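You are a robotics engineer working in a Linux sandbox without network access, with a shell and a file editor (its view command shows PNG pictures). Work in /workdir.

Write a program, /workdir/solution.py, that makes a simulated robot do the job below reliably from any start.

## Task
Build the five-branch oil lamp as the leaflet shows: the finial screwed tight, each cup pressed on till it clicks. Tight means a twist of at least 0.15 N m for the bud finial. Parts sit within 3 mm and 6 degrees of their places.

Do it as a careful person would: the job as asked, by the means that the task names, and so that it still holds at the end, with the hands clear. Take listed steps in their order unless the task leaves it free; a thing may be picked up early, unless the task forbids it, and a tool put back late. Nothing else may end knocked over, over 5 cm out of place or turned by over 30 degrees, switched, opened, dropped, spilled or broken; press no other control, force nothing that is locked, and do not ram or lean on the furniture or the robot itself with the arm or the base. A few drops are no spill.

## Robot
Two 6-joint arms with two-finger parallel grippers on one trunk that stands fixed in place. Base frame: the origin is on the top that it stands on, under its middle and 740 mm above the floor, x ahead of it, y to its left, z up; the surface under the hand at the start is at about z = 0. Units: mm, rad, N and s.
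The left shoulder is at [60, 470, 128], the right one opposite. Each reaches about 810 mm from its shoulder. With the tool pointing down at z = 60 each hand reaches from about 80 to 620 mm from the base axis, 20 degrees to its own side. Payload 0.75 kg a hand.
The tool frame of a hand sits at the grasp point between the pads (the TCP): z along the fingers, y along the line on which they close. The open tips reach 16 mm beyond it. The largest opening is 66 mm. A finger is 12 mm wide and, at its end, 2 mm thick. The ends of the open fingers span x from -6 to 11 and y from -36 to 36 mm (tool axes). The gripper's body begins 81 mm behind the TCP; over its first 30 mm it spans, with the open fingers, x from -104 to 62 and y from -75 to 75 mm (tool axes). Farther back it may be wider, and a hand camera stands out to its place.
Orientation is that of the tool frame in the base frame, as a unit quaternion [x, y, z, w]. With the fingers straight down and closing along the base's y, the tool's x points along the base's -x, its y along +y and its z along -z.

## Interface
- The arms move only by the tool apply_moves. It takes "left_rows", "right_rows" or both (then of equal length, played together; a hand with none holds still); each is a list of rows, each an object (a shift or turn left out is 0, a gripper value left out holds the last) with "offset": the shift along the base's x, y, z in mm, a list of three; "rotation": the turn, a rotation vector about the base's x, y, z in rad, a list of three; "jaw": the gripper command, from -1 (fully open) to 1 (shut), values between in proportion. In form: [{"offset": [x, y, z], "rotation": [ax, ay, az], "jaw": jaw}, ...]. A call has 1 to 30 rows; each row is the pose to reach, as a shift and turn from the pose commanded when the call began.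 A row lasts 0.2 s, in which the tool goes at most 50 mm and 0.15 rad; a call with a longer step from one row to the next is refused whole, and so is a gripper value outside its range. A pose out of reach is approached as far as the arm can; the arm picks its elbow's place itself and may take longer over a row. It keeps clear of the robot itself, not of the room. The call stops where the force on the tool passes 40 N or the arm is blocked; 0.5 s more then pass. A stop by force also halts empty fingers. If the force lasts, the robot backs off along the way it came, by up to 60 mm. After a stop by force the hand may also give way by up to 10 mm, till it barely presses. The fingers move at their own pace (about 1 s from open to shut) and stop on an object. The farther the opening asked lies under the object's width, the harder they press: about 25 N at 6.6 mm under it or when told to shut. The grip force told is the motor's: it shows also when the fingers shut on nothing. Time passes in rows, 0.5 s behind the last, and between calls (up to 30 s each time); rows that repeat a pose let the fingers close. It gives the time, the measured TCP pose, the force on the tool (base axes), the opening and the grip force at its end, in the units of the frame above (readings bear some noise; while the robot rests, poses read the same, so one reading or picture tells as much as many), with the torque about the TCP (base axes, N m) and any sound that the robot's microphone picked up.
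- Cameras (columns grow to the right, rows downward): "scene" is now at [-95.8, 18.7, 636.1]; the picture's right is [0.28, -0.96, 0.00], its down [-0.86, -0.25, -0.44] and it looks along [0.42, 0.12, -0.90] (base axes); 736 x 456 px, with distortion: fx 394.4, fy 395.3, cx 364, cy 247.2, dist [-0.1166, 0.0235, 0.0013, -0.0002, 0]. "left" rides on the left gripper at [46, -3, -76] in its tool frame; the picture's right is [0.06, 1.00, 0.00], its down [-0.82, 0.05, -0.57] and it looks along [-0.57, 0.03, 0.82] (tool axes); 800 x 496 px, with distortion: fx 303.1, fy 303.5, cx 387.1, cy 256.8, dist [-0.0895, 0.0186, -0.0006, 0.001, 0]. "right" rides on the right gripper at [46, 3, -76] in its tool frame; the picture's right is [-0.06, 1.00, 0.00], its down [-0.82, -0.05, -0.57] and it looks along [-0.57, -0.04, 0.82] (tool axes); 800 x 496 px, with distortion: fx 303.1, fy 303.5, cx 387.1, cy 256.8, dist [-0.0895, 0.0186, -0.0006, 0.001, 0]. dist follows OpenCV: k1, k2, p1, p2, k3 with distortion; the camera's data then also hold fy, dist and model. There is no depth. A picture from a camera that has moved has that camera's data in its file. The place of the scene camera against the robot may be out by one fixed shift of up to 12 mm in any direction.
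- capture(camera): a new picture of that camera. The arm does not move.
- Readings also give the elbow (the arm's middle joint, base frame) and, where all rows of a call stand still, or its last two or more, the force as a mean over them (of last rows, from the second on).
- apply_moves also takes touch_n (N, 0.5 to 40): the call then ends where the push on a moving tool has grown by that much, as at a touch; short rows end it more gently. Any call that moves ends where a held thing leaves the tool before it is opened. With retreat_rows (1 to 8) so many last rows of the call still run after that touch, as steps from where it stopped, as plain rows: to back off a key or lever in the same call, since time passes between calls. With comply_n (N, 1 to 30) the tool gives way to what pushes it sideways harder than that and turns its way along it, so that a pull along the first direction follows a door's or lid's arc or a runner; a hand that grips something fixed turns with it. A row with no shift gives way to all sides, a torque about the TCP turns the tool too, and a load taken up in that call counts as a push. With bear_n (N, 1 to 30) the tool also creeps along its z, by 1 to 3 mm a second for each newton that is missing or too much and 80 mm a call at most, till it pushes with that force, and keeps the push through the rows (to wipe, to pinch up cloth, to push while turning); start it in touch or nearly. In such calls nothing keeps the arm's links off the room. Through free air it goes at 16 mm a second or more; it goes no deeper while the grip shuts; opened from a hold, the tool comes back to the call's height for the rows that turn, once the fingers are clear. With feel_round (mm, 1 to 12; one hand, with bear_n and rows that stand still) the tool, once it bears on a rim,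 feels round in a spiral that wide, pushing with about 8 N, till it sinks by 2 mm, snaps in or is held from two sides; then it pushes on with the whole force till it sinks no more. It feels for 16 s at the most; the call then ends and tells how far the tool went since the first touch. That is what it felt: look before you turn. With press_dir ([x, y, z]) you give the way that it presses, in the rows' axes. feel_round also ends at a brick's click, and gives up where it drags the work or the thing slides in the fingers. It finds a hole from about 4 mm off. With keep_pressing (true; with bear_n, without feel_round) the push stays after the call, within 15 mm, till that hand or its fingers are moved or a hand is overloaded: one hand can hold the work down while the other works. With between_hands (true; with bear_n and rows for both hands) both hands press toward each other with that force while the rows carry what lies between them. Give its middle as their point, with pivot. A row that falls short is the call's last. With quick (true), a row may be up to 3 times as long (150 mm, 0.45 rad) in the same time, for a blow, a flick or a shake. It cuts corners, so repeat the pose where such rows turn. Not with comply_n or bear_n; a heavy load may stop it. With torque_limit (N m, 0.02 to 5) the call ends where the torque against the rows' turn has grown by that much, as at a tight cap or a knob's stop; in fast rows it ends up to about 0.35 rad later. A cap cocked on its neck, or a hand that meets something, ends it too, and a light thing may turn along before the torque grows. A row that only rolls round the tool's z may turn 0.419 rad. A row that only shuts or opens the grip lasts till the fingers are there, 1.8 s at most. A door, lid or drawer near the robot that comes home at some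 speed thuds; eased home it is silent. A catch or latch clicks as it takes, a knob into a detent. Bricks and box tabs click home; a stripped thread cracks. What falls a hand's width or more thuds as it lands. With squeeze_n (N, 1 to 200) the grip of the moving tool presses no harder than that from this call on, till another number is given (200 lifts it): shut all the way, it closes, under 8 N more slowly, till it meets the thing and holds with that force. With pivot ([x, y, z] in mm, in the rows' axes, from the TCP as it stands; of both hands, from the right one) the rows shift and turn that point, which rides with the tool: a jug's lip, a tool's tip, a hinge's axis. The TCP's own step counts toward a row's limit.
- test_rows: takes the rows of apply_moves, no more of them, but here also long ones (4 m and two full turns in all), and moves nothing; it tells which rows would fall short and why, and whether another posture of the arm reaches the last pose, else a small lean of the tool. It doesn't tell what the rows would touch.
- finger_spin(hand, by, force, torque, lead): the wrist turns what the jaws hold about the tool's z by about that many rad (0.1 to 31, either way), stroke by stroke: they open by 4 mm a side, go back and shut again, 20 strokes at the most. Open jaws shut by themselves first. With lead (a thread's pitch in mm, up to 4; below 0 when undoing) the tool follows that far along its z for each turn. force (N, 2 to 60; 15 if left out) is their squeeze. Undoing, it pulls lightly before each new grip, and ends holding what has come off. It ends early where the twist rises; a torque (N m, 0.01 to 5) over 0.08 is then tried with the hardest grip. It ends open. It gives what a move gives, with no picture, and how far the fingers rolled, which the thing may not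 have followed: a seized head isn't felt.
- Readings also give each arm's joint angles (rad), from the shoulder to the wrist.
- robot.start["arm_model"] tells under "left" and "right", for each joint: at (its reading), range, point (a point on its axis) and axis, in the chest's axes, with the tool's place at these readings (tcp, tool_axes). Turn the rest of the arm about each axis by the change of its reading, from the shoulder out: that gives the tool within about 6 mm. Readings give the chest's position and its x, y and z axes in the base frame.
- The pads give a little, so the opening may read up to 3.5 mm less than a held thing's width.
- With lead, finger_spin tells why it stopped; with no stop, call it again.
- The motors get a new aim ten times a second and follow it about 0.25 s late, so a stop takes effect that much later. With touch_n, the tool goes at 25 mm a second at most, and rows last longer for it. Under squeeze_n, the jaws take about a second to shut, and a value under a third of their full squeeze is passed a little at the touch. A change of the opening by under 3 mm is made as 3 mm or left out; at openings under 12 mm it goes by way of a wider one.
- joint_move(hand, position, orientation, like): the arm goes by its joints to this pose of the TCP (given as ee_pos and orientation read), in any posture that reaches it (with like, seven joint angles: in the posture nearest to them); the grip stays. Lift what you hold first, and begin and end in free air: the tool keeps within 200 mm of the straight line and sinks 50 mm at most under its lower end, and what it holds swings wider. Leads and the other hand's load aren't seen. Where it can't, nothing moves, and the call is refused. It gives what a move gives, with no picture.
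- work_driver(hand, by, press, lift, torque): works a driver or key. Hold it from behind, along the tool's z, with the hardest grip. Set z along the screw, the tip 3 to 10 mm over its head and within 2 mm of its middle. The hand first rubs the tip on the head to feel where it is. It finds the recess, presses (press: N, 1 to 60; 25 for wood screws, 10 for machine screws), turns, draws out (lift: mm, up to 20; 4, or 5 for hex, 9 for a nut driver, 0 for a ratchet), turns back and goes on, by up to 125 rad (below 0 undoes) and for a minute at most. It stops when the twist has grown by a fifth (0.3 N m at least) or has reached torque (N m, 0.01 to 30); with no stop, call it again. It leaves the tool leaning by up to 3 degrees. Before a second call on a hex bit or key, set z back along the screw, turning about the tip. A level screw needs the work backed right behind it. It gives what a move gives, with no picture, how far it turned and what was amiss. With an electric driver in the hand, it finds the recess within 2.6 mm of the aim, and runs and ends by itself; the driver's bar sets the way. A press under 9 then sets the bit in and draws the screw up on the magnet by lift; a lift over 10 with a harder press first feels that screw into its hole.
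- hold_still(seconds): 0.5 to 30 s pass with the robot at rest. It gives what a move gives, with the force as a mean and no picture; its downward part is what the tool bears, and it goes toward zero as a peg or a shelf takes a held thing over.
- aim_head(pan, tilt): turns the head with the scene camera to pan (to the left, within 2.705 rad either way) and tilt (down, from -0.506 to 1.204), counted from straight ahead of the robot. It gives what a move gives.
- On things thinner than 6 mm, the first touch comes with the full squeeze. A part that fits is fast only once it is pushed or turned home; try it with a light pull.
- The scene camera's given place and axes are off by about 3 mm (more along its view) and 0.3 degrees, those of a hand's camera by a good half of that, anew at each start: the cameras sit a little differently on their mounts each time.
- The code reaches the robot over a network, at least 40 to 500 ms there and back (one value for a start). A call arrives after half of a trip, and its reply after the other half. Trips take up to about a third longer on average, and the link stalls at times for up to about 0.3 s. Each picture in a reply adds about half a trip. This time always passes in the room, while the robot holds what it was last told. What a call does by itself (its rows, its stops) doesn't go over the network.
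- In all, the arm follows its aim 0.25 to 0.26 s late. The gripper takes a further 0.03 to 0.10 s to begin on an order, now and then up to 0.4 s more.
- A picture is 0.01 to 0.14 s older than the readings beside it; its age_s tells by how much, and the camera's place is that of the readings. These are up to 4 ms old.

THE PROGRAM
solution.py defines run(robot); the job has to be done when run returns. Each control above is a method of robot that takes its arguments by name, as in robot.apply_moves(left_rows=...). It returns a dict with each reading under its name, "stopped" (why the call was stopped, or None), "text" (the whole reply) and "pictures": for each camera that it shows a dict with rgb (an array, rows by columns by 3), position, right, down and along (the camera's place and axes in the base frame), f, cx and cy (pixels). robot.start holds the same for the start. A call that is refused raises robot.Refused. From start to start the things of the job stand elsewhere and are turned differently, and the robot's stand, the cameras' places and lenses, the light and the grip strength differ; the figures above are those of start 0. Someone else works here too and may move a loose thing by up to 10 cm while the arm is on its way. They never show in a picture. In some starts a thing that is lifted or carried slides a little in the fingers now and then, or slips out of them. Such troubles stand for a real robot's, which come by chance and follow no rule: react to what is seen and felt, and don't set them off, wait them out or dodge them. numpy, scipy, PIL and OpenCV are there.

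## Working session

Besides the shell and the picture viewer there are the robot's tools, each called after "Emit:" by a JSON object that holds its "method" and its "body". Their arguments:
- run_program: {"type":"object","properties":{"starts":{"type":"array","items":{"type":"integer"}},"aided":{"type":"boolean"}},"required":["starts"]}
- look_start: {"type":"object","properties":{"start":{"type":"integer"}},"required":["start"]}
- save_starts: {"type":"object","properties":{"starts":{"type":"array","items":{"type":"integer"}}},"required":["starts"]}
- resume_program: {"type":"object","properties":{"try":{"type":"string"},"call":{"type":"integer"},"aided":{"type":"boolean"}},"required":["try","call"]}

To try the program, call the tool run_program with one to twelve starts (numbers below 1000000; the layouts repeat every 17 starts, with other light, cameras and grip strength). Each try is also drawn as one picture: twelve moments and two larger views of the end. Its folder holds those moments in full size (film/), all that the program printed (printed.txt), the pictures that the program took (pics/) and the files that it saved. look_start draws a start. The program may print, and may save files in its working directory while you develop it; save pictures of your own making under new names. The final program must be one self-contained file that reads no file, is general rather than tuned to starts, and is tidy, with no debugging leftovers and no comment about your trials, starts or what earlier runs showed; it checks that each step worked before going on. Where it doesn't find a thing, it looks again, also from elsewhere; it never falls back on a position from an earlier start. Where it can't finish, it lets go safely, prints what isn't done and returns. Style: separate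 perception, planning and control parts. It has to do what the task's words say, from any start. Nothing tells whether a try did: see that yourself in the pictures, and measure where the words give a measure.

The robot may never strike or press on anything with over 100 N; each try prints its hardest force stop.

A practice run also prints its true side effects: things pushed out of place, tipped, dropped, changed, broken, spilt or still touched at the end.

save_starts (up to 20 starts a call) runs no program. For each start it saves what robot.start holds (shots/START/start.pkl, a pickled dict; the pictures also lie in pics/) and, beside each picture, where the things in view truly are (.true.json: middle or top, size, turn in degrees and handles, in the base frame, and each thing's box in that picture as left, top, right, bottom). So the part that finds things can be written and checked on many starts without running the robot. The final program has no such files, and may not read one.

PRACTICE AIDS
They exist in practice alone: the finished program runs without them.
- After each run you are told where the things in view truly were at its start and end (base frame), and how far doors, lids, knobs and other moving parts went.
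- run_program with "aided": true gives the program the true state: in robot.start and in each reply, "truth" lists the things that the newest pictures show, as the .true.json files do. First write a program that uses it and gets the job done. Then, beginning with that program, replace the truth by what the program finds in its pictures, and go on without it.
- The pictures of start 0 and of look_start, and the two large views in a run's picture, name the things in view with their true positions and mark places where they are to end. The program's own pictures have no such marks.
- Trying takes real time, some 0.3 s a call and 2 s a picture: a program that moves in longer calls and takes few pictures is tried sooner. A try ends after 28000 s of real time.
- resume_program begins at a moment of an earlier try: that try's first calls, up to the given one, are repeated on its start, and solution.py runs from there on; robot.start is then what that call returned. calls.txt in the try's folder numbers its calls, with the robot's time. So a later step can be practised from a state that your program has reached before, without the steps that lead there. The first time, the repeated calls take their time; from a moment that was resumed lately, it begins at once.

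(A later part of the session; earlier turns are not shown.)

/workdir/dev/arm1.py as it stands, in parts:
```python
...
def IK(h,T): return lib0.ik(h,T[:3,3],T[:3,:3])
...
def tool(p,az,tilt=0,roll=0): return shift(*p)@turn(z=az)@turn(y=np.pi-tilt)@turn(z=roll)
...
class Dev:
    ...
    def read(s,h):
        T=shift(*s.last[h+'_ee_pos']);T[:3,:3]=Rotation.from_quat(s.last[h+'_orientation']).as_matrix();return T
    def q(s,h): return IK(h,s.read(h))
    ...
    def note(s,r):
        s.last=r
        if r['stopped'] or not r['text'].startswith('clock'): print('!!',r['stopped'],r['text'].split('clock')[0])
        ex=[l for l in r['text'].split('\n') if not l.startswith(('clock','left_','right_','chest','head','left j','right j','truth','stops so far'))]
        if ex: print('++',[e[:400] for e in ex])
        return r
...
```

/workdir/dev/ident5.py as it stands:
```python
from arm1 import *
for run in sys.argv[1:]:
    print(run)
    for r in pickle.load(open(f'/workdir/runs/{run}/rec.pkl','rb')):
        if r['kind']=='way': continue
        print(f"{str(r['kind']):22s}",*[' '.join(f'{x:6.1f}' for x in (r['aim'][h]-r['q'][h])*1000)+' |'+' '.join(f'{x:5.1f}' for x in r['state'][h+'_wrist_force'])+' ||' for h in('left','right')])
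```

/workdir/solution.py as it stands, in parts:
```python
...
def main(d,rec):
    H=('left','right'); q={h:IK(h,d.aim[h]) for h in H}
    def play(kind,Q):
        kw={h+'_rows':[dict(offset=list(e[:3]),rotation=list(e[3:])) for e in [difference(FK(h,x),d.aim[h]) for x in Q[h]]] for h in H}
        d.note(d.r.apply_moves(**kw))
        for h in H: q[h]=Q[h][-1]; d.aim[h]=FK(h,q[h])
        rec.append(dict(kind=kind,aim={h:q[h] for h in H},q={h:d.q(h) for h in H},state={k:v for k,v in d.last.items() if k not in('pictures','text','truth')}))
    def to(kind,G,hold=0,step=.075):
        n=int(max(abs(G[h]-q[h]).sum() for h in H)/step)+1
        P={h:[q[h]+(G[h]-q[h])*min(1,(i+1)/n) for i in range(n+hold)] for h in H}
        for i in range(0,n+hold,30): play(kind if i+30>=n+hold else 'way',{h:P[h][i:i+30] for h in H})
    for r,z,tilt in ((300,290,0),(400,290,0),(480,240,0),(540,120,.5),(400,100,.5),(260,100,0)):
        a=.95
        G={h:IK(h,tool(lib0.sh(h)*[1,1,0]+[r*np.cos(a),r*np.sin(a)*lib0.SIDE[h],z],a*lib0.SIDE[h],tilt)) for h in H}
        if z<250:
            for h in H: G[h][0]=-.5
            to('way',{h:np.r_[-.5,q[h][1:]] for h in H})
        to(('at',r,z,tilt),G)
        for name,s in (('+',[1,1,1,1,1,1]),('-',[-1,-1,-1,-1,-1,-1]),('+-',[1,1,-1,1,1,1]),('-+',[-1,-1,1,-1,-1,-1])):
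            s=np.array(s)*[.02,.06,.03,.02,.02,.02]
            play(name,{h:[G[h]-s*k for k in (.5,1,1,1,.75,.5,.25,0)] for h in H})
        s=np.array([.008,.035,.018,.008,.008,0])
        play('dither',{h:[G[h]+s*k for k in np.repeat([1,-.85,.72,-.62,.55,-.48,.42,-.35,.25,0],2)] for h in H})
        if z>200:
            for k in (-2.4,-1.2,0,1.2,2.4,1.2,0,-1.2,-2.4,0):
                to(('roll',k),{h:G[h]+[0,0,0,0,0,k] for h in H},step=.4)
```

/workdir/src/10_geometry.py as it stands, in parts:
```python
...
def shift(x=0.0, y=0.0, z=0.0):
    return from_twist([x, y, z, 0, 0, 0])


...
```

```bash
cd /workdir; python dev/ident5.py 020_start6; python dev/ident5.py 020_start0 | grep -v roll
```

```text
020_start6
('at', 300, 290, 0)      10.2  -19.3   28.2  -12.8  -16.0    2.0 |  6.1  -7.8   5.6 ||   12.7  -23.5    2.0   -7.3   -1.7    5.7 |  0.7  -0.6  -6.2 ||
+                        18.0    5.7   31.4  -18.4  -19.3   11.0 |  1.1   0.2   2.8 ||    8.9    1.6   20.7   -4.5   -4.4    2.3 |  1.4   0.3   3.7 ||
-                        11.9  -20.3   17.3  -17.4  -31.0    8.0 |  0.6  -0.8  -3.7 ||    9.8  -19.0   -3.2  -11.0   -8.2    9.3 | -0.6   1.3  -4.3 ||
+-                       15.1    6.9   14.7  -14.6  -14.4    9.0 | -4.1   7.7  -7.8 ||    9.7    8.9   -8.0   -3.6    5.4    6.0 | -4.4  -5.9  -7.4 ||
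-+                        7.0  -29.7   37.9  -19.3  -32.2    4.5 |  5.7  -7.6   6.5 ||    2.8  -19.3   12.3  -12.0   -7.2    0.3 |  5.1   7.8   6.3 ||
dither                   12.8   -4.5   21.1  -19.2  -22.9    8.6 |  1.3  -0.9  -0.2 ||    3.3   -8.9    5.0   -7.4   -5.8   -1.2 |  0.3  -0.1  -1.8 ||
('roll', -2.4)           -4.5  -18.1   42.1    5.0  -54.1  -19.4 | -2.5   4.2  -5.8 ||    6.9  -14.6   20.8   -8.9  -32.6   -9.0 | -3.3  -7.0  -7.4 ||
('roll', -1.2)            9.6  -18.7   43.6  -18.5  -55.7   13.3 | -2.8   3.0  -4.3 ||   11.6  -15.4   22.0  -16.2  -23.0   14.5 |  1.5   1.5   2.8 ||
('roll', 0)              14.2  -19.7   34.7  -19.1  -30.3   25.1 |  4.3  -6.4   6.4 ||    9.8  -15.5   15.4  -12.7  -11.6   19.6 |  4.8   5.1   4.1 ||
('roll', 1.2)            -0.4  -14.7   24.5    3.9  -16.9   11.8 |  5.4  -6.9   6.1 ||   -5.0  -14.2   11.1    9.4   -5.5    8.2 |  2.2   4.6   2.2 ||
('roll', 2.4)           -12.8  -15.3   25.3   25.3  -22.7    5.9 | -0.9   1.8  -5.0 ||   -7.3  -14.1   16.2   14.1  -23.7    9.2 | -2.5  -4.2  -5.3 ||
('roll', 1.2)            -7.6  -13.9   25.4    9.3  -20.2  -12.4 |  3.2  -3.5   1.7 ||   -7.5  -16.2   17.6   12.1  -10.9  -11.9 |  3.8   5.3   6.1 ||
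('roll', 0)               8.8  -14.3   26.5  -13.8  -21.0   -5.9 |  0.1  -1.6  -3.0 ||   -0.3  -13.6   14.2   -3.8   -7.7  -13.0 |  2.4   3.9   2.2 ||
('roll', -1.2)           15.2  -12.9   33.3  -21.9  -41.4   -1.3 | -4.2   4.2  -6.4 ||    9.9  -14.2   14.4  -14.6  -14.2   -0.2 |  0.3   0.5  -1.2 ||
('roll', -2.4)           -1.3  -21.0   47.0    6.3  -60.5  -15.9 | -3.0   6.4  -5.5 ||    8.7  -16.7   23.7   -7.3  -32.1   -8.8 | -3.0  -5.1  -5.7 ||
('roll', 0)              14.3  -21.3   36.0  -19.1  -30.0   23.4 |  4.8  -7.4   5.0 ||    5.2  -15.6   13.9   -7.3   -8.1    9.7 |  4.2   5.8   5.9 ||
('at', 400, 290, 0)      12.2    7.0   12.8  -19.5  -17.0    8.3 | -7.1  10.7  -9.4 ||    1.7    3.7   -2.3   -5.5    1.4   -2.7 | -7.4  -8.4  -7.6 ||
+                        12.8    3.0   29.6  -17.7  -17.4    4.8 |  0.2   0.2   3.0 ||    9.0   -1.2   12.9   -9.2    1.7    3.6 |  1.0   1.3   3.4 ||
-                         5.6  -39.9   28.8  -19.8  -35.3    2.7 |  0.8  -0.2  -3.9 ||    0.6  -36.0    2.9   -9.7   -7.1   -0.3 | -0.1   1.0  -4.3 ||
+-                       14.4    5.7   15.8  -18.6  -17.1   12.6 | -5.2   8.1  -8.2 ||   12.1   10.4  -10.5   -8.3    6.4    7.0 | -4.3  -6.9  -4.9 ||
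-+                        7.8  -40.2   39.9  -24.3  -28.2    1.0 |  9.5 -11.5   8.0 ||    2.0  -33.7   17.8  -11.4  -10.0    0.6 |  6.9  10.6   7.5 ||
dither                   12.2  -23.5   24.8  -18.6  -23.6    8.7 |  5.6  -8.0   4.6 ||    2.1  -11.2    2.1   -7.5   -0.6   -4.6 | -3.1  -4.2  -5.8 ||
('roll', -2.4)           -0.8  -31.8   66.8    3.3  -72.1  -15.9 | -6.6  10.7  -8.2 ||    6.8  -23.1   34.6  -10.7  -39.2  -12.3 | -5.7 -10.1  -7.7 ||
('roll', -1.2)            8.0  -31.2   58.3  -18.7  -57.9   20.3 |  3.1  -5.1   6.0 ||    6.3  -23.9   30.7  -13.9  -26.8   17.6 |  3.2   5.9   5.6 ||
('roll', 0)               7.0  -30.2   29.0  -18.6  -25.6   15.1 |  6.9 -11.9   8.0 ||    8.3  -23.8   12.0  -10.1   -3.4   16.2 |  6.2   9.0   6.6 ||
('roll', 1.2)             1.6  -25.2   21.5    1.5  -11.5   11.5 |  6.7  -7.9   5.6 ||   -4.5  -23.8    7.5   12.6   -2.0    8.1 |  2.9   3.7   0.8 ||
('roll', 2.4)            -9.4  -26.2   36.7   22.5  -34.9   10.4 | -2.9   5.6  -7.2 ||   -5.2  -22.6   24.2   13.8  -29.1   12.2 |  0.5   0.7  -0.3 ||
('roll', 1.2)            -6.3  -25.7   25.9    9.7  -18.0  -14.6 |  7.3 -11.1   5.8 ||   -5.9  -22.9   19.9   15.2  -11.9  -14.8 |  5.2   7.1   5.4 ||
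('roll', 0)               7.4  -22.9   18.8  -16.0  -17.2   -8.7 | -0.5   0.1  -4.0 ||    2.4  -22.1   16.2   -6.7   -6.5  -11.2 |  1.6   4.4   2.2 ||
('roll', -1.2)           11.6  -26.4   58.9  -22.0  -57.4   -3.1 | -4.2   6.1  -4.6 ||    7.7  -24.0   21.3  -17.1  -25.6   -2.4 | -4.7  -6.9  -6.8 ||
('roll', -2.4)           -0.5  -32.6   67.3    5.1  -67.6  -15.0 | -7.0   9.4  -8.1 ||    3.0  -23.6   32.1   -6.6  -40.7  -10.9 | -6.2 -10.4  -8.3 ||
('roll', 0)               9.4  -31.7   32.5  -19.5  -24.9   10.1 |  7.5 -11.0   6.9 ||    5.1  -24.1   13.0  -11.2   -5.9    5.5 |  5.4   7.5   3.9 ||
('at', 480, 240, 0)      16.6   -0.0   11.0  -17.4  -17.5   11.1 |-14.8  -6.7  -6.5 ||   -1.1   10.4  -21.8   -5.0    6.1   -1.4 |-11.7   5.8  -5.6 ||
+                        11.9   -7.6   36.6  -12.7  -21.9   11.3 | -7.9  -3.4  -2.1 ||    7.5    0.9    7.3   -7.6    4.3    0.2 |  1.5  -0.9   3.5 ||
-                         4.6  -38.5   13.6  -19.7  -21.2   -1.6 | 10.3   5.9   2.2 ||    3.1  -36.9   -0.5   -9.7   -6.2   -2.5 |  0.1  -0.3  -3.6 ||
+-                       12.1   -0.9   17.5  -15.6  -14.4    5.1 |-14.7  -7.5  -8.6 ||    6.9    6.2  -11.3   -5.0    7.9    2.7 |-13.5   6.9  -6.6 ||
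-+                        7.2  -47.3   35.0  -19.1  -27.6    3.4 | 16.9   8.8   6.9 ||   -0.1  -44.5   17.2   -6.4   -5.2   -5.1 | 15.7  -7.9   5.8 ||
dither                    7.6  -24.2   18.2  -19.3  -17.4    1.8 | -1.9  -0.6  -3.6 ||    3.0  -24.2    4.9   -8.3   -5.5   -2.5 | -6.3   4.1  -6.4 ||
('roll', -2.4)            2.3  -48.4   98.0    1.6  -86.1   -8.2 |  3.9   3.2   5.4 ||    5.0  -33.2   54.4   -8.3  -52.5  -12.6 |-13.7   8.4  -7.8 ||
('roll', -1.2)            7.8  -45.9   80.5  -18.0  -69.9   11.3 |  2.8   1.3   3.5 ||    4.1  -34.7   30.2  -13.9  -26.2    7.5 | 11.1  -6.0   5.5 ||
('roll', 0)               8.7  -41.7   33.2  -20.4  -25.8   14.7 | 17.6   9.6   7.5 ||    4.4  -33.5    8.4   -9.0   -4.2   15.3 | 15.6  -8.7   6.1 ||
('roll', 1.2)             2.4  -34.3   21.5    4.0  -11.9    9.4 |  6.9   4.9   0.3 ||  -26.2  -33.7    6.4    4.4   -1.9   31.8 | 16.4  -0.2   4.0 ||
('roll', 2.4)            -5.7  -32.0   38.6   21.7  -35.8   10.9 | -7.9  -3.9  -7.0 ||   -7.5  -32.3   31.1   12.1  -32.3   10.6 | -9.5   6.5  -7.2 ||
('roll', 1.2)            -1.8  -34.0   22.3    7.9  -14.1 -188.9 | -4.2  -2.0  -4.0 ||  -19.0  -21.4    5.7   14.9   -8.0 -269.0 |  1.1  -0.3  -0.2 ||
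('roll', 0)              -2.4  -33.1   20.5   11.2  -10.4 -1186.6 |  6.3   4.1   4.4 ||  -25.2  -22.1    6.4   14.0  -12.5 -1325.2 |  1.1   1.5   1.3 ||
('roll', -1.2)           -1.0  -33.5   15.3    8.0   -4.6 -1206.6 |  6.2   3.7   3.1 ||  -24.4  -21.4   -9.3   10.9    4.1 -1335.8 | 10.4  -4.7   5.7 ||
('roll', -2.4)            2.8  -33.8    7.9   -5.7    1.4 -1206.9 | -0.6  -0.6  -3.3 ||  -17.9  -20.4  -18.1   -4.7   11.7 -1334.2 |  5.4  -2.9   1.1 ||
('roll', 0)               0.8  -33.5    8.8    9.8   -2.0 -1183.8 | -9.0  -5.4  -6.5 ||  -25.0  -21.6    6.3   13.2  -14.6 -1323.7 | -8.8   5.0  -5.7 ||
('at', 540, 120, 0.5)    -3.2  -51.2   13.4   19.4  -11.7 -1215.6 | 12.1   6.6  -0.4 ||  -27.0  -38.3    6.1   34.7  -22.1 -1354.1 | 12.2  -6.3  -0.5 ||
+                        -1.9  -11.1   14.0   20.3   -0.7 -1205.2 |  0.7   1.1   1.8 ||  -19.5   -8.7   13.0   35.1  -10.8 -1346.3 |  0.8  -1.0   2.5 ||
-                        -3.2  -51.0    2.4   10.6  -16.1 -1207.5 |  1.2   0.2  -5.8 ||  -23.2  -39.2   -8.0   27.5  -16.6 -1349.0 |  0.9  -0.1  -4.6 ||
+-                        1.4  -10.1    0.3   21.6   -3.8 -1209.7 |-10.5  -4.6  -1.3 ||  -20.5   -3.8   -3.6   34.6  -14.9 -1345.2 |-10.5   4.4  -1.8 ||
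-+                       -7.5  -56.6   22.0   21.6  -14.6 -1219.6 | 12.5   6.2   0.0 ||  -27.8  -38.2    2.0   31.1  -12.3 -1356.0 | 11.9  -6.7  -0.2 ||
020_start0
('at', 300, 290, 0)      11.8  -26.7   32.8  -18.3  -23.9    7.8 |  6.2  -7.8   4.4 ||    9.3  -22.2    6.4  -11.0   -1.2   -2.0 |  4.3   4.8  -0.7 ||
+                        16.3    9.8   27.9  -19.3  -17.2    9.2 |  0.8   0.4   3.1 ||    9.5   11.6   10.5  -10.0   -1.5    7.2 |  0.7  -1.8   2.9 ||
-                         8.7  -22.3   15.0  -22.1  -26.5    4.0 |  0.0  -1.2  -3.3 ||    4.2  -21.5   -3.3  -13.1   -9.0   -3.0 |  1.4   1.7  -3.6 ||
+-                       15.0    7.3   18.6  -19.2  -18.9   14.2 | -3.9   6.2  -6.7 ||   11.0   11.6   -3.7   -7.3    0.1    6.6 | -3.8  -6.2  -7.6 ||
-+                        9.8  -28.3   31.6  -23.8  -27.3    6.5 |  5.5  -8.1   5.8 ||    2.4  -19.7    8.9  -11.1   -6.1   -2.7 |  6.2   8.5   6.5 ||
dither                   13.8   -9.7   25.4  -21.0  -25.5    9.1 | -0.3   1.2  -2.6 ||    7.2   -6.5    8.2  -12.8   -8.9    4.4 | -0.4  -1.2  -2.2 ||
('at', 400, 290, 0)      10.6    0.3   18.9  -18.6  -19.1    7.0 | -7.0  10.0  -7.8 ||    3.3   11.0  -10.8  -12.9    6.1    3.3 | -7.5  -9.8  -8.1 ||
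+                        10.2    3.2   29.7  -15.8  -18.5    2.7 |  0.3  -0.2   3.5 ||    9.0    7.1    9.4   -9.2    1.4    3.6 |  0.2  -0.8   2.0 ||
-                         9.1  -37.4   19.8  -27.1  -25.1    1.8 |  1.2  -2.2  -3.5 ||    2.5  -31.8   -3.1  -13.4   -7.9   -3.8 |  1.7   2.3  -3.1 ||
+-                       13.8    3.7   15.5  -19.5  -16.5    8.2 | -7.1   9.9  -8.3 ||    5.5    7.7   -1.3   -6.4   -1.0    0.8 | -6.2 -10.5  -8.1 ||
-+                        7.7  -39.1   35.9  -26.2  -28.8    0.4 |  8.0 -11.8   7.3 ||    1.9  -28.6    5.0  -16.1   -6.7   -2.3 |  7.1  12.4   7.4 ||
dither                    7.2  -20.0   24.7  -21.5  -23.3   -1.6 |  1.7  -1.9   0.4 ||    6.1  -14.2    1.0  -13.1   -2.7   -0.1 | -1.7  -1.6  -3.1 ||
('at', 480, 240, 0)      10.5    2.1   12.2  -17.9  -27.2    6.7 |-13.9  -7.3  -5.8 ||    3.6    6.5   -7.2   -8.9   -5.6    0.4 |-12.7   7.2  -5.6 ||
+                        15.3   -2.0   33.8  -22.8  -19.0    5.8 |  0.2   1.1   3.1 ||    7.5    9.6   -2.1   -8.1    7.0    4.4 |  0.2  -0.7   2.3 ||
-                         8.1  -49.2   29.6  -20.8  -29.2    7.8 |  2.3  -0.2  -5.1 ||    2.4  -38.9   -4.7  -12.6   -5.1    0.5 |  3.8  -0.9  -3.7 ||
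+-                       13.3   -1.2   20.1  -20.6  -13.9    9.0 |-14.1  -6.6  -6.5 ||    9.2    5.0   -6.2  -11.0    2.5    3.6 |-12.9   6.2  -6.9 ||
-+                        7.6  -49.8   43.6  -26.1  -31.4    3.9 | 18.4   8.7   7.5 ||    4.9  -39.0    4.8  -13.2   -4.2   -1.6 | 14.1  -7.7   4.0 ||
dither                   12.0  -11.4   16.8  -24.4  -17.9    4.9 | -2.3  -1.1  -1.1 ||    4.7  -13.4    5.3  -10.4   -0.7    1.1 |  7.5  -4.6   6.4 ||
('at', 540, 120, 0.5)    -3.0  -50.9    9.2   17.4   -8.1 -1199.8 | 13.0   6.4  -1.3 ||  -29.1  -41.3    9.2   30.4  -27.1 -1404.6 | 13.0  -6.1  -0.5 ||
+                         0.0  -11.3    9.3   20.8   -2.9 -1202.1 | -1.0  -0.8   1.7 ||  -24.4    7.4   -6.3   31.7   -4.8 -1395.2 |  0.7  -0.6   2.8 ||
-                        -7.0  -50.8   -4.1   18.5   -7.5 -1210.1 |  2.3   0.4  -5.6 ||  -30.7  -40.1  -10.6   25.6  -12.9 -1403.9 |  1.5   0.8  -6.2 ||
+-                       -2.0  -10.1   -0.3   29.9   -5.3 -1211.9 |-10.7  -5.8  -2.5 ||  -27.9    3.7  -15.9   36.4   -3.7 -1404.0 |-10.5   5.5  -1.1 ||
-+                       -6.2  -53.6   11.9   15.6   -6.6 -1206.4 | 12.6   5.8  -0.5 ||  -32.5  -41.6    4.6   31.9  -19.4 -1410.6 | 12.7  -6.2  -0.9 ||
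```

```bash
cd /workdir; python - <<'E'
s=open('solution.py').read()
s=s.replace("    H=('left','right'); q=","""    for h in ('left','right'):
        T=tool([330,-350*lib0.SIDE[h],290],.4*lib0.SIDE[h])
        r=d.note(d.r.joint_move(hand=h,position=list(T[:3,3]),orientation=list(Rotation.from_matrix(T[:3,:3]).as_quat()))); print(r['text'][:700]); d.aim[h]=T
        print((IK(h,T)-d.q(h))*1000)
    h='right'; r=d.play(h,[shift(z=k)@d.aim[h] for k in (4,8,12,16)],touch_n=.5); print(r['text'][:300])
    H=('left','right'); q=""")
s=s.replace("a=.95","a=.1").replace("((300,290,0),(400,290,0),(480,240,0),(540,120,.5),(400,100,.5),(260,100,0))","((300,290,0),(480,240,0),(540,120,.5),(260,100,0))").replace("s=np.array([.008,.035,.018,.008,.008,0])","s=np.array([.008,.032,-.016,.008,.008,0])").replace("for k in (-2.4,-1.2,0,1.2,2.4,1.2,0,-1.2,-2.4,0)","for k in (-2.4,-1.2,0,1.2,2.4,0)")
open('solution.py','w').write(s)
E
```

```text
(no output)
```

Emit:
{"method": "run_program", "body": {"starts": [6,0], "aided": true}}

```text
start 6: the program ran to its end; ended at 107 s after 42 calls; force stops 1, the hardest at 40 N; side effects: none; picture: runs/021_start6/film.png
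truly, at the start (base frame, mm): lamp foot middle [200.0, -12.0, 100.0], turned 55.0 degrees; bulb stem middle [503.0, 254.0, 22.0], turned 129.0 degrees; five-hole hub middle [491.0, 103.0, 16.0], turned -92.0 degrees; banded stem middle [317.0, -132.0, 26.0], turned -136.0 degrees; top bowl middle [353.0, -202.0, 11.0], turned 13.0 degrees; scroll branch middle [374.0, 145.0, 14.0], turned -28.0 degrees; scroll branch middle [164.0, 133.0, 14.0], turned 141.0 degrees; scroll branch middle [280.0, 355.0, 8.0], turned -176.0 degrees; scroll branch middle [343.0, 8.0, 14.0], turned -124.0 degrees; scroll branch middle [209.0, 234.0, 14.0], turned -129.0 degrees; bud finial middle [186.0, -161.0, 26.0], turned 12.0 degrees; wick cup middle [395.0, -87.0, 13.0], turned 165.0 degrees; wick cup middle [389.0, -320.0, 13.0], turned -147.0 degrees; wick cup middle [448.0, -14.0, 13.0], turned 81.0 degrees; wick cup middle [229.0, -322.0, 13.0], turned 139.0 degrees; wick cup middle [470.0, -365.0, 13.0], turned -177.0 degrees
truly, at the end (base frame, mm): lamp foot middle [200.0, -12.0, 100.0], turned 55.0 degrees; bulb stem middle [503.0, 254.0, 22.0], turned 129.0 degrees; five-hole hub middle [491.0, 103.0, 16.0], turned -92.0 degrees; banded stem middle [317.0, -132.0, 26.0], turned -136.0 degrees; top bowl middle [353.0, -202.0, 11.0], turned 13.0 degrees; scroll branch middle [374.0, 145.0, 14.0], turned -28.0 degrees; scroll branch middle [164.0, 133.0, 14.0], turned 141.0 degrees; scroll branch middle [280.0, 355.0, 8.0], turned -176.0 degrees; scroll branch middle [343.0, 8.0, 14.0], turned -124.0 degrees; scroll branch middle [209.0, 234.0, 14.0], turned -129.0 degrees; bud finial middle [186.0, -161.0, 26.0], turned 12.0 degrees; wick cup middle [395.0, -87.0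, 13.0], turned 165.0 degrees; wick cup middle [389.0, -320.0, 13.0], turned -147.0 degrees; wick cup middle [448.0, -14.0, 13.0], turned 81.0 degrees; wick cup middle [229.0, -322.0, 13.0], turned 139.0 degrees; wick cup middle [470.0, -365.0, 13.0], turned -177.0 degrees
clock: 1.6
left_ee_pos: [335.0, 346.9, 282.2]
left_orientation: [0.198, 0.98, 0.003, -0.012]
left_wrist_force: [8.8, -4.1, 4.7]
left_wrist_torque: [-0.01, -0.31, 0.05]
left_opening: 66.1
left_gripper_force: 0.1
left_joint angles: [0.422, -0.162, 0.0, 1.573, -0.002, 1.758, 0.021]
left_elbow: [69.0, 466.0, 433.9]
right_ee_pos: [377.2, -344.1, 219.9]
right_orientation: [-0.002, 1.0, -0.002, -0.005]
right_wrist_force: [0.9, -0.1, 0.0]
right_wrist_torque: [0.11, -0.02, 0.0]
right_opening: 66.1
right_gripper_force: 0.0
right_joint angles: [0.377, -0.052, 0.0, 1.66, 0.0, 1.546, 0.374]
right_elbow: [101.0, -454.1, 431.2]
chest position: [0.0, -0.0, 128.3]
chest axes: [[1.0, 0.0001, 0.0], [-0.0001, 1
[ -3.04 -30.79   4.74   0.58   1.31  -4.23]
clock: 3.0
left_ee_pos: [333.8, 347.9, 281.7]
left_orientation: [0.199, 0.98, 0.003, -0.013]
left_wrist_force: [8.3, -3.6, 4.7]
left_wrist_torque: [0.03, -0.06, 0.02]
left_opening: 66.1
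left_gripper_force: 0.1
left_joint angles: [0.419, -0.166, 0.0, 1.578, -0.002, 1.758, 0.019]
left_elbow: [68.2, 466.2, 434.0]
right_ee_pos: [333.1, -349.0, 277.9]
right_orientation: [-0.192, 0.981, -0.004, -0.017]
right_wrist_force: [0.8, 0.2, -5.6]
right_wrist_torque: [0.12, -0.18, -0.04]
right_opening: 66.1
right_gripper_force: 0.1
right_joint angles: [0.419, -0.168, 0.0, 1.592, -0.002, 1.752, 0.028]
right_elbow: [67.9, -466.1, 434.1]
chest position: [0.0, -0.0, 128.3]
chest axes: [[1.0, 0.0, 0.0], [0.0, 1.
[  0.99 -26.74 -14.14   0.25   5.94 -12.42]
!! stopped in row 4 (right hand): the force on the tool changed by as much as was asked; the commanded pose now lies on the row's line, as far along as the tool got 
++ ["stopped in row 4 (right hand): the force on the tool changed by as much as was asked; the commanded pose now lies on the row's line, as far along as the tool got"]
clock: 4.8
left_ee_pos: [333.6, 348.1, 281.7]
left_orientation: [0.198, 0.98, 0.003, -0.013]
left_wrist_force: [-1.8, 0.8, -1.8]
left_wrist_torque: [-0.02, -0.08, -0.01]
left_opening: 66.1
left_gripper_force: 0.0
left_joint angles: [0.419, -0.168, 0.0, 1.578, -0.002, 1.758, 0.019]
left_elbow: [68.2,
!! stopped in row 5 (right hand): the force on the tool passed its limit at 40 N (the readings are from after the stop); the commanded pose is now the measured one 
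++ ['stopped in row 5 (right hand): the force on the tool passed its limit at 40 N (the readings are from after the stop); the commanded pose is now the measured one']

start 0: the program ran to its end; ended at 98 s after 42 calls; force stops 1, the hardest at 40 N; side effects: none; picture: runs/021_start0/film.png
truly, at the start (base frame, mm): lamp foot middle [287.0, -30.0, 100.0], turned -93.0 degrees; bulb stem middle [203.0, 330.0, 22.0], turned -90.0 degrees; five-hole hub middle [394.0, 115.0, 16.0], turned -73.0 degrees; banded stem middle [106.0, -297.0, 26.0], turned -85.0 degrees; top bowl middle [342.0, -176.0, 11.0], turned -34.0 degrees; scroll branch middle [257.0, 140.0, 14.0], turned -173.0 degrees; scroll branch middle [404.0, 241.0, 14.0], turned -80.0 degrees; scroll branch middle [162.0, -110.0, 14.0], turned -97.0 degrees; scroll branch middle [249.0, 521.0, 14.0], turned -104.0 degrees; scroll branch middle [158.0, 133.0, 14.0], turned 159.0 degrees; bud finial middle [307.0, 70.0, 26.0], turned -68.0 degrees; wick cup middle [410.0, -33.0, 13.0], turned 110.0 degrees; wick cup middle [477.0, -286.0, 13.0], turned 50.0 degrees; wick cup middle [483.0, -374.0, 13.0], turned -47.0 degrees; wick cup middle [259.0, -301.0, 13.0], turned 100.0 degrees; wick cup middle [222.0, -173.0, 13.0], turned 32.0 degrees
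truly, at the end (base frame, mm): lamp foot middle [287.0, -30.0, 100.0], turned -93.0 degrees; bulb stem middle [203.0, 330.0, 22.0], turned -90.0 degrees; five-hole hub middle [394.0, 115.0, 16.0], turned -73.0 degrees; banded stem middle [106.0, -297.0, 26.0], turned -85.0 degrees; top bowl middle [342.0, -176.0, 11.0], turned -34.0 degrees; scroll branch middle [257.0, 140.0, 14.0], turned -173.0 degrees; scroll branch middle [404.0, 241.0, 14.0], turned -80.0 degrees; scroll branch middle [162.0, -110.0, 14.0], turned -97.0 degrees; scroll branch middle [249.0, 521.0, 14.0], turned -104.0 degrees; scroll branch middle [158.0, 133.0, 14.0], turned 159.0 degrees; bud finial middle [307.0, 70.0, 26.0], turned -68.0 degrees; wick cup middle [410.0, -33.0, 13.0], turned 110.0 degrees; wick cup middle [477.0, -286.0, 13.0], turned 50.0 degrees; wick cup middle [483.0, -374.0, 13.0], turned -47.0 degrees; wick cup middle [259.0, -301.0, 13.0], turned 100.0 degrees; wick cup middle [222.0, -173.0, 13.0], turned 32.0 degrees
clock: 1.6
left_ee_pos: [334.7, 346.5, 281.7]
left_orientation: [0.197, 0.98, 0.004, -0.011]
left_wrist_force: [9.3, -3.7, 3.5]
left_wrist_torque: [0.0, -0.18, 0.03]
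left_opening: 66.1
left_gripper_force: 0.0
left_joint angles: [0.424, -0.164, 0.0, 1.576, -0.002, 1.754, 0.028]
left_elbow: [69.0, 466.0, 434.0]
right_ee_pos: [333.4, -251.9, 243.8]
right_orientation: [-0.001, 1.0, -0.002, -0.003]
right_wrist_force: [0.2, -0.3, -0.5]
right_wrist_torque: [-0.09, -0.01, -0.01]
right_opening: 66.1
right_gripper_force: 0.1
right_joint angles: [0.672, -0.026, 0.0, 1.55, 0.002, 1.625, 0.67]
right_elbow: [100.2, -438.0, 429.9]
chest position: [-0.0, -0.1, 127.8]
chest axes: [[1.0, 0.0001, 0.0], [-0.000
[ -6.18 -29.18   1.42   2.92   4.52  -8.93]
clock: 2.9
left_ee_pos: [334.4, 347.8, 281.2]
left_orientation: [0.196, 0.981, 0.003, -0.012]
left_wrist_force: [6.3, -4.6, 2.1]
left_wrist_torque: [-0.04, -0.26, 0.03]
left_opening: 66.1
left_gripper_force: 0.0
left_joint angles: [0.421, -0.166, 0.0, 1.58, -0.002, 1.754, 0.024]
left_elbow: [68.0, 466.0, 434.0]
right_ee_pos: [335.2, -346.7, 281.5]
right_orientation: [-0.198, 0.98, -0.002, -0.011]
right_wrist_force: [9.3, 4.7, 3.9]
right_wrist_torque: [0.09, -0.28, -0.05]
right_opening: 66.1
right_gripper_force: 0.1
right_joint angles: [0.421, -0.164, 0.0, 1.576, 0.0, 1.752, 0.023]
right_elbow: [69.0, -465.9, 434.1]
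chest position: [-0.0, -0.1, 127.8]
chest axes: [[1.0, 0.0, 0.0], [0.0, 1.0, 
[ -2.38 -29.72   1.31  -0.94   6.06  -3.83]
!! stopped in row 2 (right hand): the force on the tool changed by as much as was asked; the commanded pose now lies on the row's line, as far along as the tool got 
++ ["stopped in row 2 (right hand): the force on the tool changed by as much as was asked; the commanded pose now lies on the row's line, as far along as the tool got"]
clock: 3.9
left_ee_pos: [334.3, 347.9, 281.3]
left_orientation: [0.196, 0.981, 0.003, -0.012]
left_wrist_force: [-2.7, 0.8, -1.3]
left_wrist_torque: [-0.03, -0.09, 0.0]
left_opening: 66.1
left_gripper_force: 0.0
left_joint angles: [0.421, -0.168, 0.0, 1.58, -0.002, 1.754, 0.024]
left_elbow: [68.0, 4
!! stopped in row 5 (right hand): the force on the tool passed its limit at 40 N (the readings are from after the stop); the commanded pose is now the measured one 
++ ['stopped in row 5 (right hand): the force on the tool passed its limit at 40 N (the readings are from after the stop); the commanded pose is now the measured one']
```

```bash
cd /workdir; python dev/ident5.py 021_start6; python dev/ident5.py 021_start0
```

```text
021_start6
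('at', 300, 290, 0)      -2.6  -15.1  -10.7    0.8    1.8   -0.5 | -8.1   0.4  -4.9 ||   -9.1  -13.0  -57.4    0.5   44.3   -7.1 |  6.6   0.9   3.4 ||
+                         3.7  -19.4   10.4   -0.4    1.0   -0.4 | -0.1   1.3   3.1 ||   -3.1    7.9  -52.3    2.2   48.3   -2.8 |  0.2  -0.5   1.0 ||
-                       -13.4  -47.7   -5.8    2.4   -4.8  -10.9 |  0.6  -0.4  -2.8 ||   -1.8  -21.8  -68.1   -4.3   46.1   -0.2 |  1.5   0.2  -3.7 ||
+-                       -0.8  -13.9  -14.6    1.2   12.4   -2.6 | -7.3   1.8  -6.3 ||    2.5    7.0  -68.9    5.5   51.6   -0.8 | -7.1  -1.9  -5.4 ||
-+                       -3.4  -47.0    4.7   -2.5   -3.6   -1.7 |  8.5  -0.2   6.4 ||   -1.1  -23.4  -49.7   -1.6   41.2    0.7 |  9.6   1.3   5.6 ||
dither                   -5.5  -29.0   -5.9    4.3    2.6   -6.8 | -0.3  -0.8  -0.6 ||   -3.6   -8.3  -58.2    3.0   46.2   -3.2 | -0.1   0.4  -2.9 ||
('roll', -2.4)           -9.1  -30.6   -8.1    7.9   17.4  -18.0 |  8.6  -1.4   6.2 ||   -1.7   -9.4  -56.4   -0.2   46.0  -15.6 |  3.2   0.3   1.2 ||
('roll', -1.2)          -11.3  -27.4  -11.5   11.3   13.0    4.7 | -1.3  -0.5  -5.2 ||   -2.6   -9.2  -56.6    2.7   46.2   10.3 |  3.5   0.1   1.8 ||
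('roll', 0)              -6.2  -27.8   -7.6    2.4    1.2    8.3 | -5.2  -0.2  -5.2 ||   -2.3   -9.5  -56.5    1.1   46.0   14.0 |  2.4   1.8   0.7 ||
('roll', 1.2)            -0.6  -28.5   -3.7   -6.2    4.2    9.0 |  4.4  -0.4   2.7 ||   -1.7   -8.0  -58.4    1.2   48.0   14.6 |  2.4   1.1   1.8 ||
('roll', 2.4)             0.0  -26.5  -10.0   -6.3   17.5    8.7 |  7.4   0.1   6.4 ||    0.2   -8.5  -57.5   -1.8   46.4   16.8 |  0.3  -0.5  -1.2 ||
('roll', 0)              -2.3  -26.5   -9.1   -1.7    7.7  -18.5 | -3.6   0.6  -4.1 ||   -1.5   -7.9  -57.8    1.0   47.6  -13.4 |  0.3   0.1  -1.9 ||
('at', 480, 240, 0)      -5.1   -9.7  -19.0    3.5    6.9   -5.5 |-15.1  -8.0  -7.9 ||   -0.3   11.8  -90.5   -1.9   61.7    0.2 |-12.5   7.0  -6.9 ||
+                        -6.9  -11.6   -3.5    7.9    0.6   -6.2 |  2.4   1.5   4.2 ||    2.9    4.1  -58.2    2.5   52.7    0.3 |  0.2  -1.2   2.4 ||
-                        -8.9  -63.3    9.4   -0.4  -12.0  -12.5 |  7.5   2.8  -0.8 ||    0.3  -29.3  -77.5   -4.1   50.1    0.5 |  1.3  -0.3  -3.9 ||
+-                       -2.9  -20.1    1.9    4.5   -7.5   -5.4 |-14.6  -8.9  -8.3 ||    0.2   10.2  -85.5    6.5   58.4   -1.7 |-13.4   6.8  -6.6 ||
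-+                       -9.2  -69.1   24.4   -3.7  -15.9   -9.2 | 18.3   9.4   7.2 ||   -3.6  -31.2  -62.8    1.0   49.0   -4.5 | 15.1  -7.9   6.2 ||
dither                   -7.8  -43.7   -1.7   -0.2   -4.2   -9.4 | 14.5   7.5   5.8 ||   -1.1  -14.8  -73.2   -1.3   52.6   -0.5 |  7.7  -3.8   3.5 ||
('roll', -2.4)           -8.6  -43.5  -13.6   10.6   15.3  -24.7 | 11.2   5.8   3.1 ||   -0.4  -14.1  -74.7   -2.1   56.8  -13.4 |  9.3  -5.4   3.8 ||
('roll', -1.2)           -9.9  -41.0    3.3   12.5   -2.7   -6.8 |  0.0  -0.5  -2.3 ||   -2.1  -13.2  -75.5    3.5   56.3    0.8 | -0.5   0.2  -2.1 ||
('roll', 0)              -7.6  -40.2   15.0    5.6  -12.6    4.7 | -6.0  -3.7  -3.1 ||   -2.4  -12.1  -77.9    0.8   55.2   10.7 | -0.5   0.5  -2.5 ||
('roll', 1.2)            -4.4  -41.7    2.7   -9.1   -2.5   -0.3 | 13.7   6.8   5.8 ||  -22.1  -12.4  -75.5   -8.9   57.0   43.5 | 12.2   2.7   2.8 ||
('roll', 2.4)            -3.2  -38.9  -23.3   -7.7   24.7    6.4 | 16.0   9.1   6.7 ||   -1.2  -12.6  -75.4   -1.0   55.3   13.7 |  5.5  -3.0   1.4 ||
('roll', 0)              -2.6  -38.9  -13.8  -10.3   15.5 -1340.9 |  9.0   5.6   6.2 ||  -18.2   -8.3  -71.9    0.1   41.7 -1451.6 | -4.8   3.6  -1.2 ||
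('at', 540, 120, 0.5)    -3.1  -77.5   20.2   -7.8  -11.0 -1343.8 | 11.6   6.3  -0.4 ||  -18.3  -62.9  -13.5    7.5   11.9 -1462.2 | 11.9  -6.8  -0.5 ||
+                         3.2  -36.6   18.4  -11.8    0.7 -1325.4 |  0.8   1.0   2.9 ||  -14.4  -21.6  -20.6    4.0   24.5 -1456.6 |  0.3  -0.4   1.7 ||
-                        -4.0  -75.1    2.6   -9.3   -0.2 -1336.4 |  4.4   2.1  -2.9 ||  -17.2  -59.9  -34.0    1.9   19.2 -1455.5 |  0.8   0.7  -4.3 ||
+-                       -0.9  -31.3   -9.7   -7.2   14.4 -1336.1 |-10.2  -5.5  -1.6 ||  -14.8  -22.1  -34.0   11.8   23.8 -1458.2 | -9.7   4.7  -1.2 ||
-+                       -4.8  -76.0   10.4   -9.5    0.3 -1340.4 | 11.2   6.1  -1.6 ||  -20.2  -63.0  -14.5    9.5   14.5 -1463.6 | 10.5  -5.4  -1.4 ||
dither                   -4.7  -51.0   -0.5   -6.4    3.7 -1347.0 | -6.6  -4.4  -4.1 ||  -17.9  -40.6  -25.5    6.7   18.0 -1461.8 |  1.3   0.0  -0.5 ||
('at', 260, 100, 0)      -4.4  -67.7    2.6   -9.8   31.7 -1344.2 |  8.0   4.3  -2.2 ||  -26.3  -56.6  -17.1   -1.3   38.0 -1466.3 |  7.4  -3.7  -1.2 ||
+                        -6.4  -41.4   -1.2   -8.9   35.1 -1345.1 | -0.5   0.2   3.4 ||  -20.0  -33.0  -24.6    0.7   45.9 -1453.7 | -0.7  -1.7   3.5 ||
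-                        -8.9  -62.8  -15.8  -12.0   21.8 -1344.8 |  1.1  -0.7  -5.6 ||  -29.7  -56.1  -33.2   -8.4   34.1 -1466.1 |  1.9  -1.8  -4.5 ||
+-                       -7.1  -40.5  -12.5   -3.2   32.3 -1348.5 | -7.0  -3.3  -2.0 ||  -25.8  -29.4  -41.9   -0.8   48.9 -1464.3 | -7.0   3.4  -1.9 ||
-+                       -9.9  -72.2    2.2  -13.5   24.8 -1345.1 |  8.7   3.2  -0.5 ||  -34.4  -55.5  -22.4   -6.1   35.1 -1473.7 |  7.4  -3.8  -0.3 ||
dither                   -5.1  -51.2   -8.3  -10.0   30.5 -1346.5 | -1.3  -1.6  -1.4 ||  -31.3  -40.1  -30.9   -3.6   36.2 -1471.8 | -3.6   1.7  -2.3 ||
021_start0
('at', 300, 290, 0)      -6.2  -14.1  -13.2   -1.3    5.3   -6.4 | -7.0  -0.2  -3.4 ||   -8.3  -18.7  -53.4    1.0   54.0   -6.1 |  4.4   0.4   4.9 ||
+                        -6.6  -13.9    0.3    5.8    9.2   -9.5 |  0.2   0.7   2.4 ||   -3.2   -7.1  -58.6    1.8   61.5   -6.9 |  0.4  -0.6   2.9 ||
-                       -10.8  -45.8  -10.4    0.4    0.1  -16.6 |  2.4  -1.6  -2.8 ||   -9.0  -40.7  -71.2   -3.6   54.0  -13.2 |  2.1   0.5  -4.3 ||
+-                       -4.8  -13.2  -13.0    7.0    7.8  -11.6 | -8.6   1.3  -6.2 ||   -5.2   -6.6  -72.2    5.0   60.6   -8.5 | -7.6  -2.1  -6.8 ||
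-+                      -12.4  -51.2    4.4    1.1    0.6  -12.2 | 10.5  -2.3   5.6 ||   -7.8  -39.3  -61.2   -4.7   56.7  -12.3 |  9.9   2.2   5.0 ||
dither                   -7.4  -31.8   -4.0    4.2    3.5  -10.7 | -0.3  -0.7  -0.5 ||   -5.8  -25.7  -62.5   -1.8   56.2   -6.0 |  0.3   0.7  -0.8 ||
('roll', -2.4)           -8.3  -30.7  -11.3    7.8   20.8  -27.4 |  7.8   0.0   3.2 ||   -9.1  -26.1  -66.0    6.1   67.1  -20.4 |  7.9   0.3   2.8 ||
('roll', -1.2)           -9.8  -30.8  -10.4    9.4   14.1   -8.5 | -0.3   0.4  -3.9 ||  -11.1  -24.7  -67.5    7.6   64.0   -7.6 |  2.6  -0.4  -0.9 ||
('roll', 0)              -6.5  -29.6   -8.6    4.4    6.0    4.4 | -4.4  -0.9  -5.6 ||   -8.9  -25.8  -65.4    4.3   56.9    5.7 | -1.3   0.2  -4.4 ||
('roll', 1.2)            -1.0  -30.3   -7.5   -6.2    9.8    8.6 |  4.5  -1.0   3.1 ||   -6.5  -24.5  -66.7   -4.7   62.0    3.6 |  3.0   0.1   2.0 ||
('roll', 2.4)             1.3  -30.4   -8.9   -8.2   19.7    9.7 |  7.4  -0.3   4.6 ||   -1.1  -24.2  -69.2  -10.1   73.1   10.2 |  6.5   0.2   2.8 ||
('roll', 0)              -4.0  -29.1   -5.1    2.1    4.0  -23.6 | -5.0   1.2  -5.3 ||   -5.8  -24.4  -65.8   -0.0   58.2  -21.7 | -3.2  -0.9  -6.5 ||
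('at', 480, 240, 0)      -9.7  -18.2   -2.7    2.4   -5.3  -10.2 |-13.8  -7.7  -7.4 ||   -9.3   -3.4  -84.0   -0.6   64.6  -10.6 |-13.8   8.2  -6.7 ||
+                        -3.6  -18.2    8.1    5.4   -3.0  -11.7 |  1.4   0.9   3.3 ||   -5.3   -1.7  -72.1    1.0   61.7   -6.3 | -0.2  -1.5   3.0 ||
-                       -10.3  -64.5    1.7   -3.4   -8.0  -12.6 |  2.9   1.2  -4.3 ||  -10.7  -46.2  -79.6   -2.9   53.1  -12.8 |  2.6  -1.1  -3.8 ||
+-                       -4.1  -15.1   -9.8    5.9    1.6  -10.2 |-14.6  -7.4  -7.7 ||   -5.6   -3.8  -77.8    2.9   61.8   -8.2 |-13.6   7.6  -5.7 ||
-+                       -9.2  -59.3    7.4   -2.3   -6.3  -11.3 | 19.4   9.2   6.9 ||   -9.7  -45.9  -68.1   -2.7   57.7   -9.2 | 16.3  -7.9   3.4 ||
dither                   -7.1  -39.7    2.1    2.3   -5.1  -10.2 | -7.4  -4.2  -6.1 ||   -8.6  -28.0  -69.5   -0.2   56.2  -12.2 |  5.9  -2.1   2.4 ||
('roll', -2.4)           -8.3  -41.1  -14.8    7.4   20.6  -25.0 | 10.9   5.8   1.9 ||  -10.5  -25.9  -96.1    8.6   82.4  -27.6 | 13.4  -8.3   3.3 ||
('roll', -1.2)           -8.4  -38.7   -2.2   11.1    1.9   -1.1 | -7.3  -3.2  -6.4 ||  -12.3  -25.3  -92.2   11.3   72.8    2.4 |  0.0  -0.5  -3.0 ||
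('roll', 0)              -8.5  -39.0    9.5    3.5   -8.8    1.3 | -9.2  -5.6  -7.5 ||  -11.1  -25.3  -72.6    4.0   57.6    5.0 | -4.3   2.9  -4.5 ||
('roll', 1.2)            -5.2  -40.1   11.2   -8.1   -4.4    3.3 |  8.5   4.9   5.2 ||  -31.7  -25.1  -76.6  -17.4   65.4   46.8 | 13.0   3.9   3.1 ||
('roll', 2.4)            -4.7  -39.2  -15.9   -8.0   17.7   -5.1 | 13.6   7.0   5.0 ||   -6.9  -24.6  -97.2   -9.0   86.0   -1.0 | 15.3  -8.3   4.8 ||
('roll', 0)              -4.0  -38.5   -8.7   -8.8    9.3 -1359.2 |  7.9   3.7   4.7 ||  -20.6  -18.2  -92.9  -15.0   64.4 -1503.9 |  4.3  -2.7   2.3 ||
('at', 540, 120, 0.5)    -4.3  -74.3   12.5  -12.0   -7.5 -1380.7 | 13.7   5.7  -1.5 ||  -21.3  -90.8   -7.5  -14.0   18.3 -1501.7 | 12.1  -6.2  -1.4 ||
+                        -1.5  -33.6   16.5   -5.6   -2.6 -1383.5 | -0.3   0.1   2.5 ||  -19.5  -43.5  -18.5   -3.3   36.8 -1510.5 | -0.4  -0.1   3.8 ||
-                        -5.3  -76.0    1.5  -14.8   -3.3 -1376.6 |  0.6   0.2  -4.8 ||  -25.8  -91.5  -27.3   -7.6   33.3 -1515.6 |  1.3  -0.9  -4.0 ||
+-                       -1.0  -32.8   -0.6   -9.7    3.4 -1380.1 |-10.9  -5.2  -1.3 ||  -20.2  -46.5  -31.2    0.5   41.4 -1510.1 |-10.0   5.1  -0.3 ||
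-+                       -8.3  -77.1   17.4  -11.3   -8.9 -1387.9 | 10.9   5.3  -2.6 ||  -21.2  -89.9  -13.6  -17.1   25.5 -1507.0 | 12.6  -5.1  -1.7 ||
dither                   -7.2  -53.5    8.4   -2.8   -3.7 -1389.7 | -3.6  -1.8  -2.1 ||  -23.9  -65.5  -16.6   -2.9   29.5 -1513.9 | -1.1   0.6  -0.4 ||
('at', 260, 100, 0)      -8.5  -67.2   -3.8  -10.8   37.7 -1389.4 |  9.5   4.1  -3.1 ||  -33.9  -89.3  -34.1  -16.9   83.1 -1523.1 |  7.4  -4.5  -3.3 ||
+                        -8.8  -35.8    0.4   -2.9   25.5 -1392.1 | -0.3   0.0   4.1 ||  -34.3  -65.1  -32.3  -15.4   74.9 -1521.8 | -1.6  -0.2   2.7 ||
-                       -12.1  -67.1  -13.3  -10.5   20.5 -1391.5 |  1.1   0.5  -4.9 ||  -43.6  -89.6  -46.1  -18.4   70.4 -1528.3 |  3.0   0.0  -5.8 ||
+-                       -7.3  -37.4  -15.7   -4.7   30.6 -1388.4 | -6.7  -3.8  -2.2 ||  -30.4  -63.0  -43.6  -17.6   80.6 -1513.9 | -6.9   2.5  -1.9 ||
-+                      -13.4  -70.8    1.0  -10.7   18.7 -1394.4 |  9.9   3.2  -1.1 ||  -36.3  -96.0  -30.7  -19.1   71.2 -1521.6 |  8.0  -3.6  -2.0 ||
dither                   -6.1  -50.2   -6.4  -13.5   22.4 -1381.4 |  3.2  -0.3  -0.2 ||  -33.4  -80.4  -41.4  -20.3   76.3 -1518.2 | -2.1   1.4  -2.2 ||
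```

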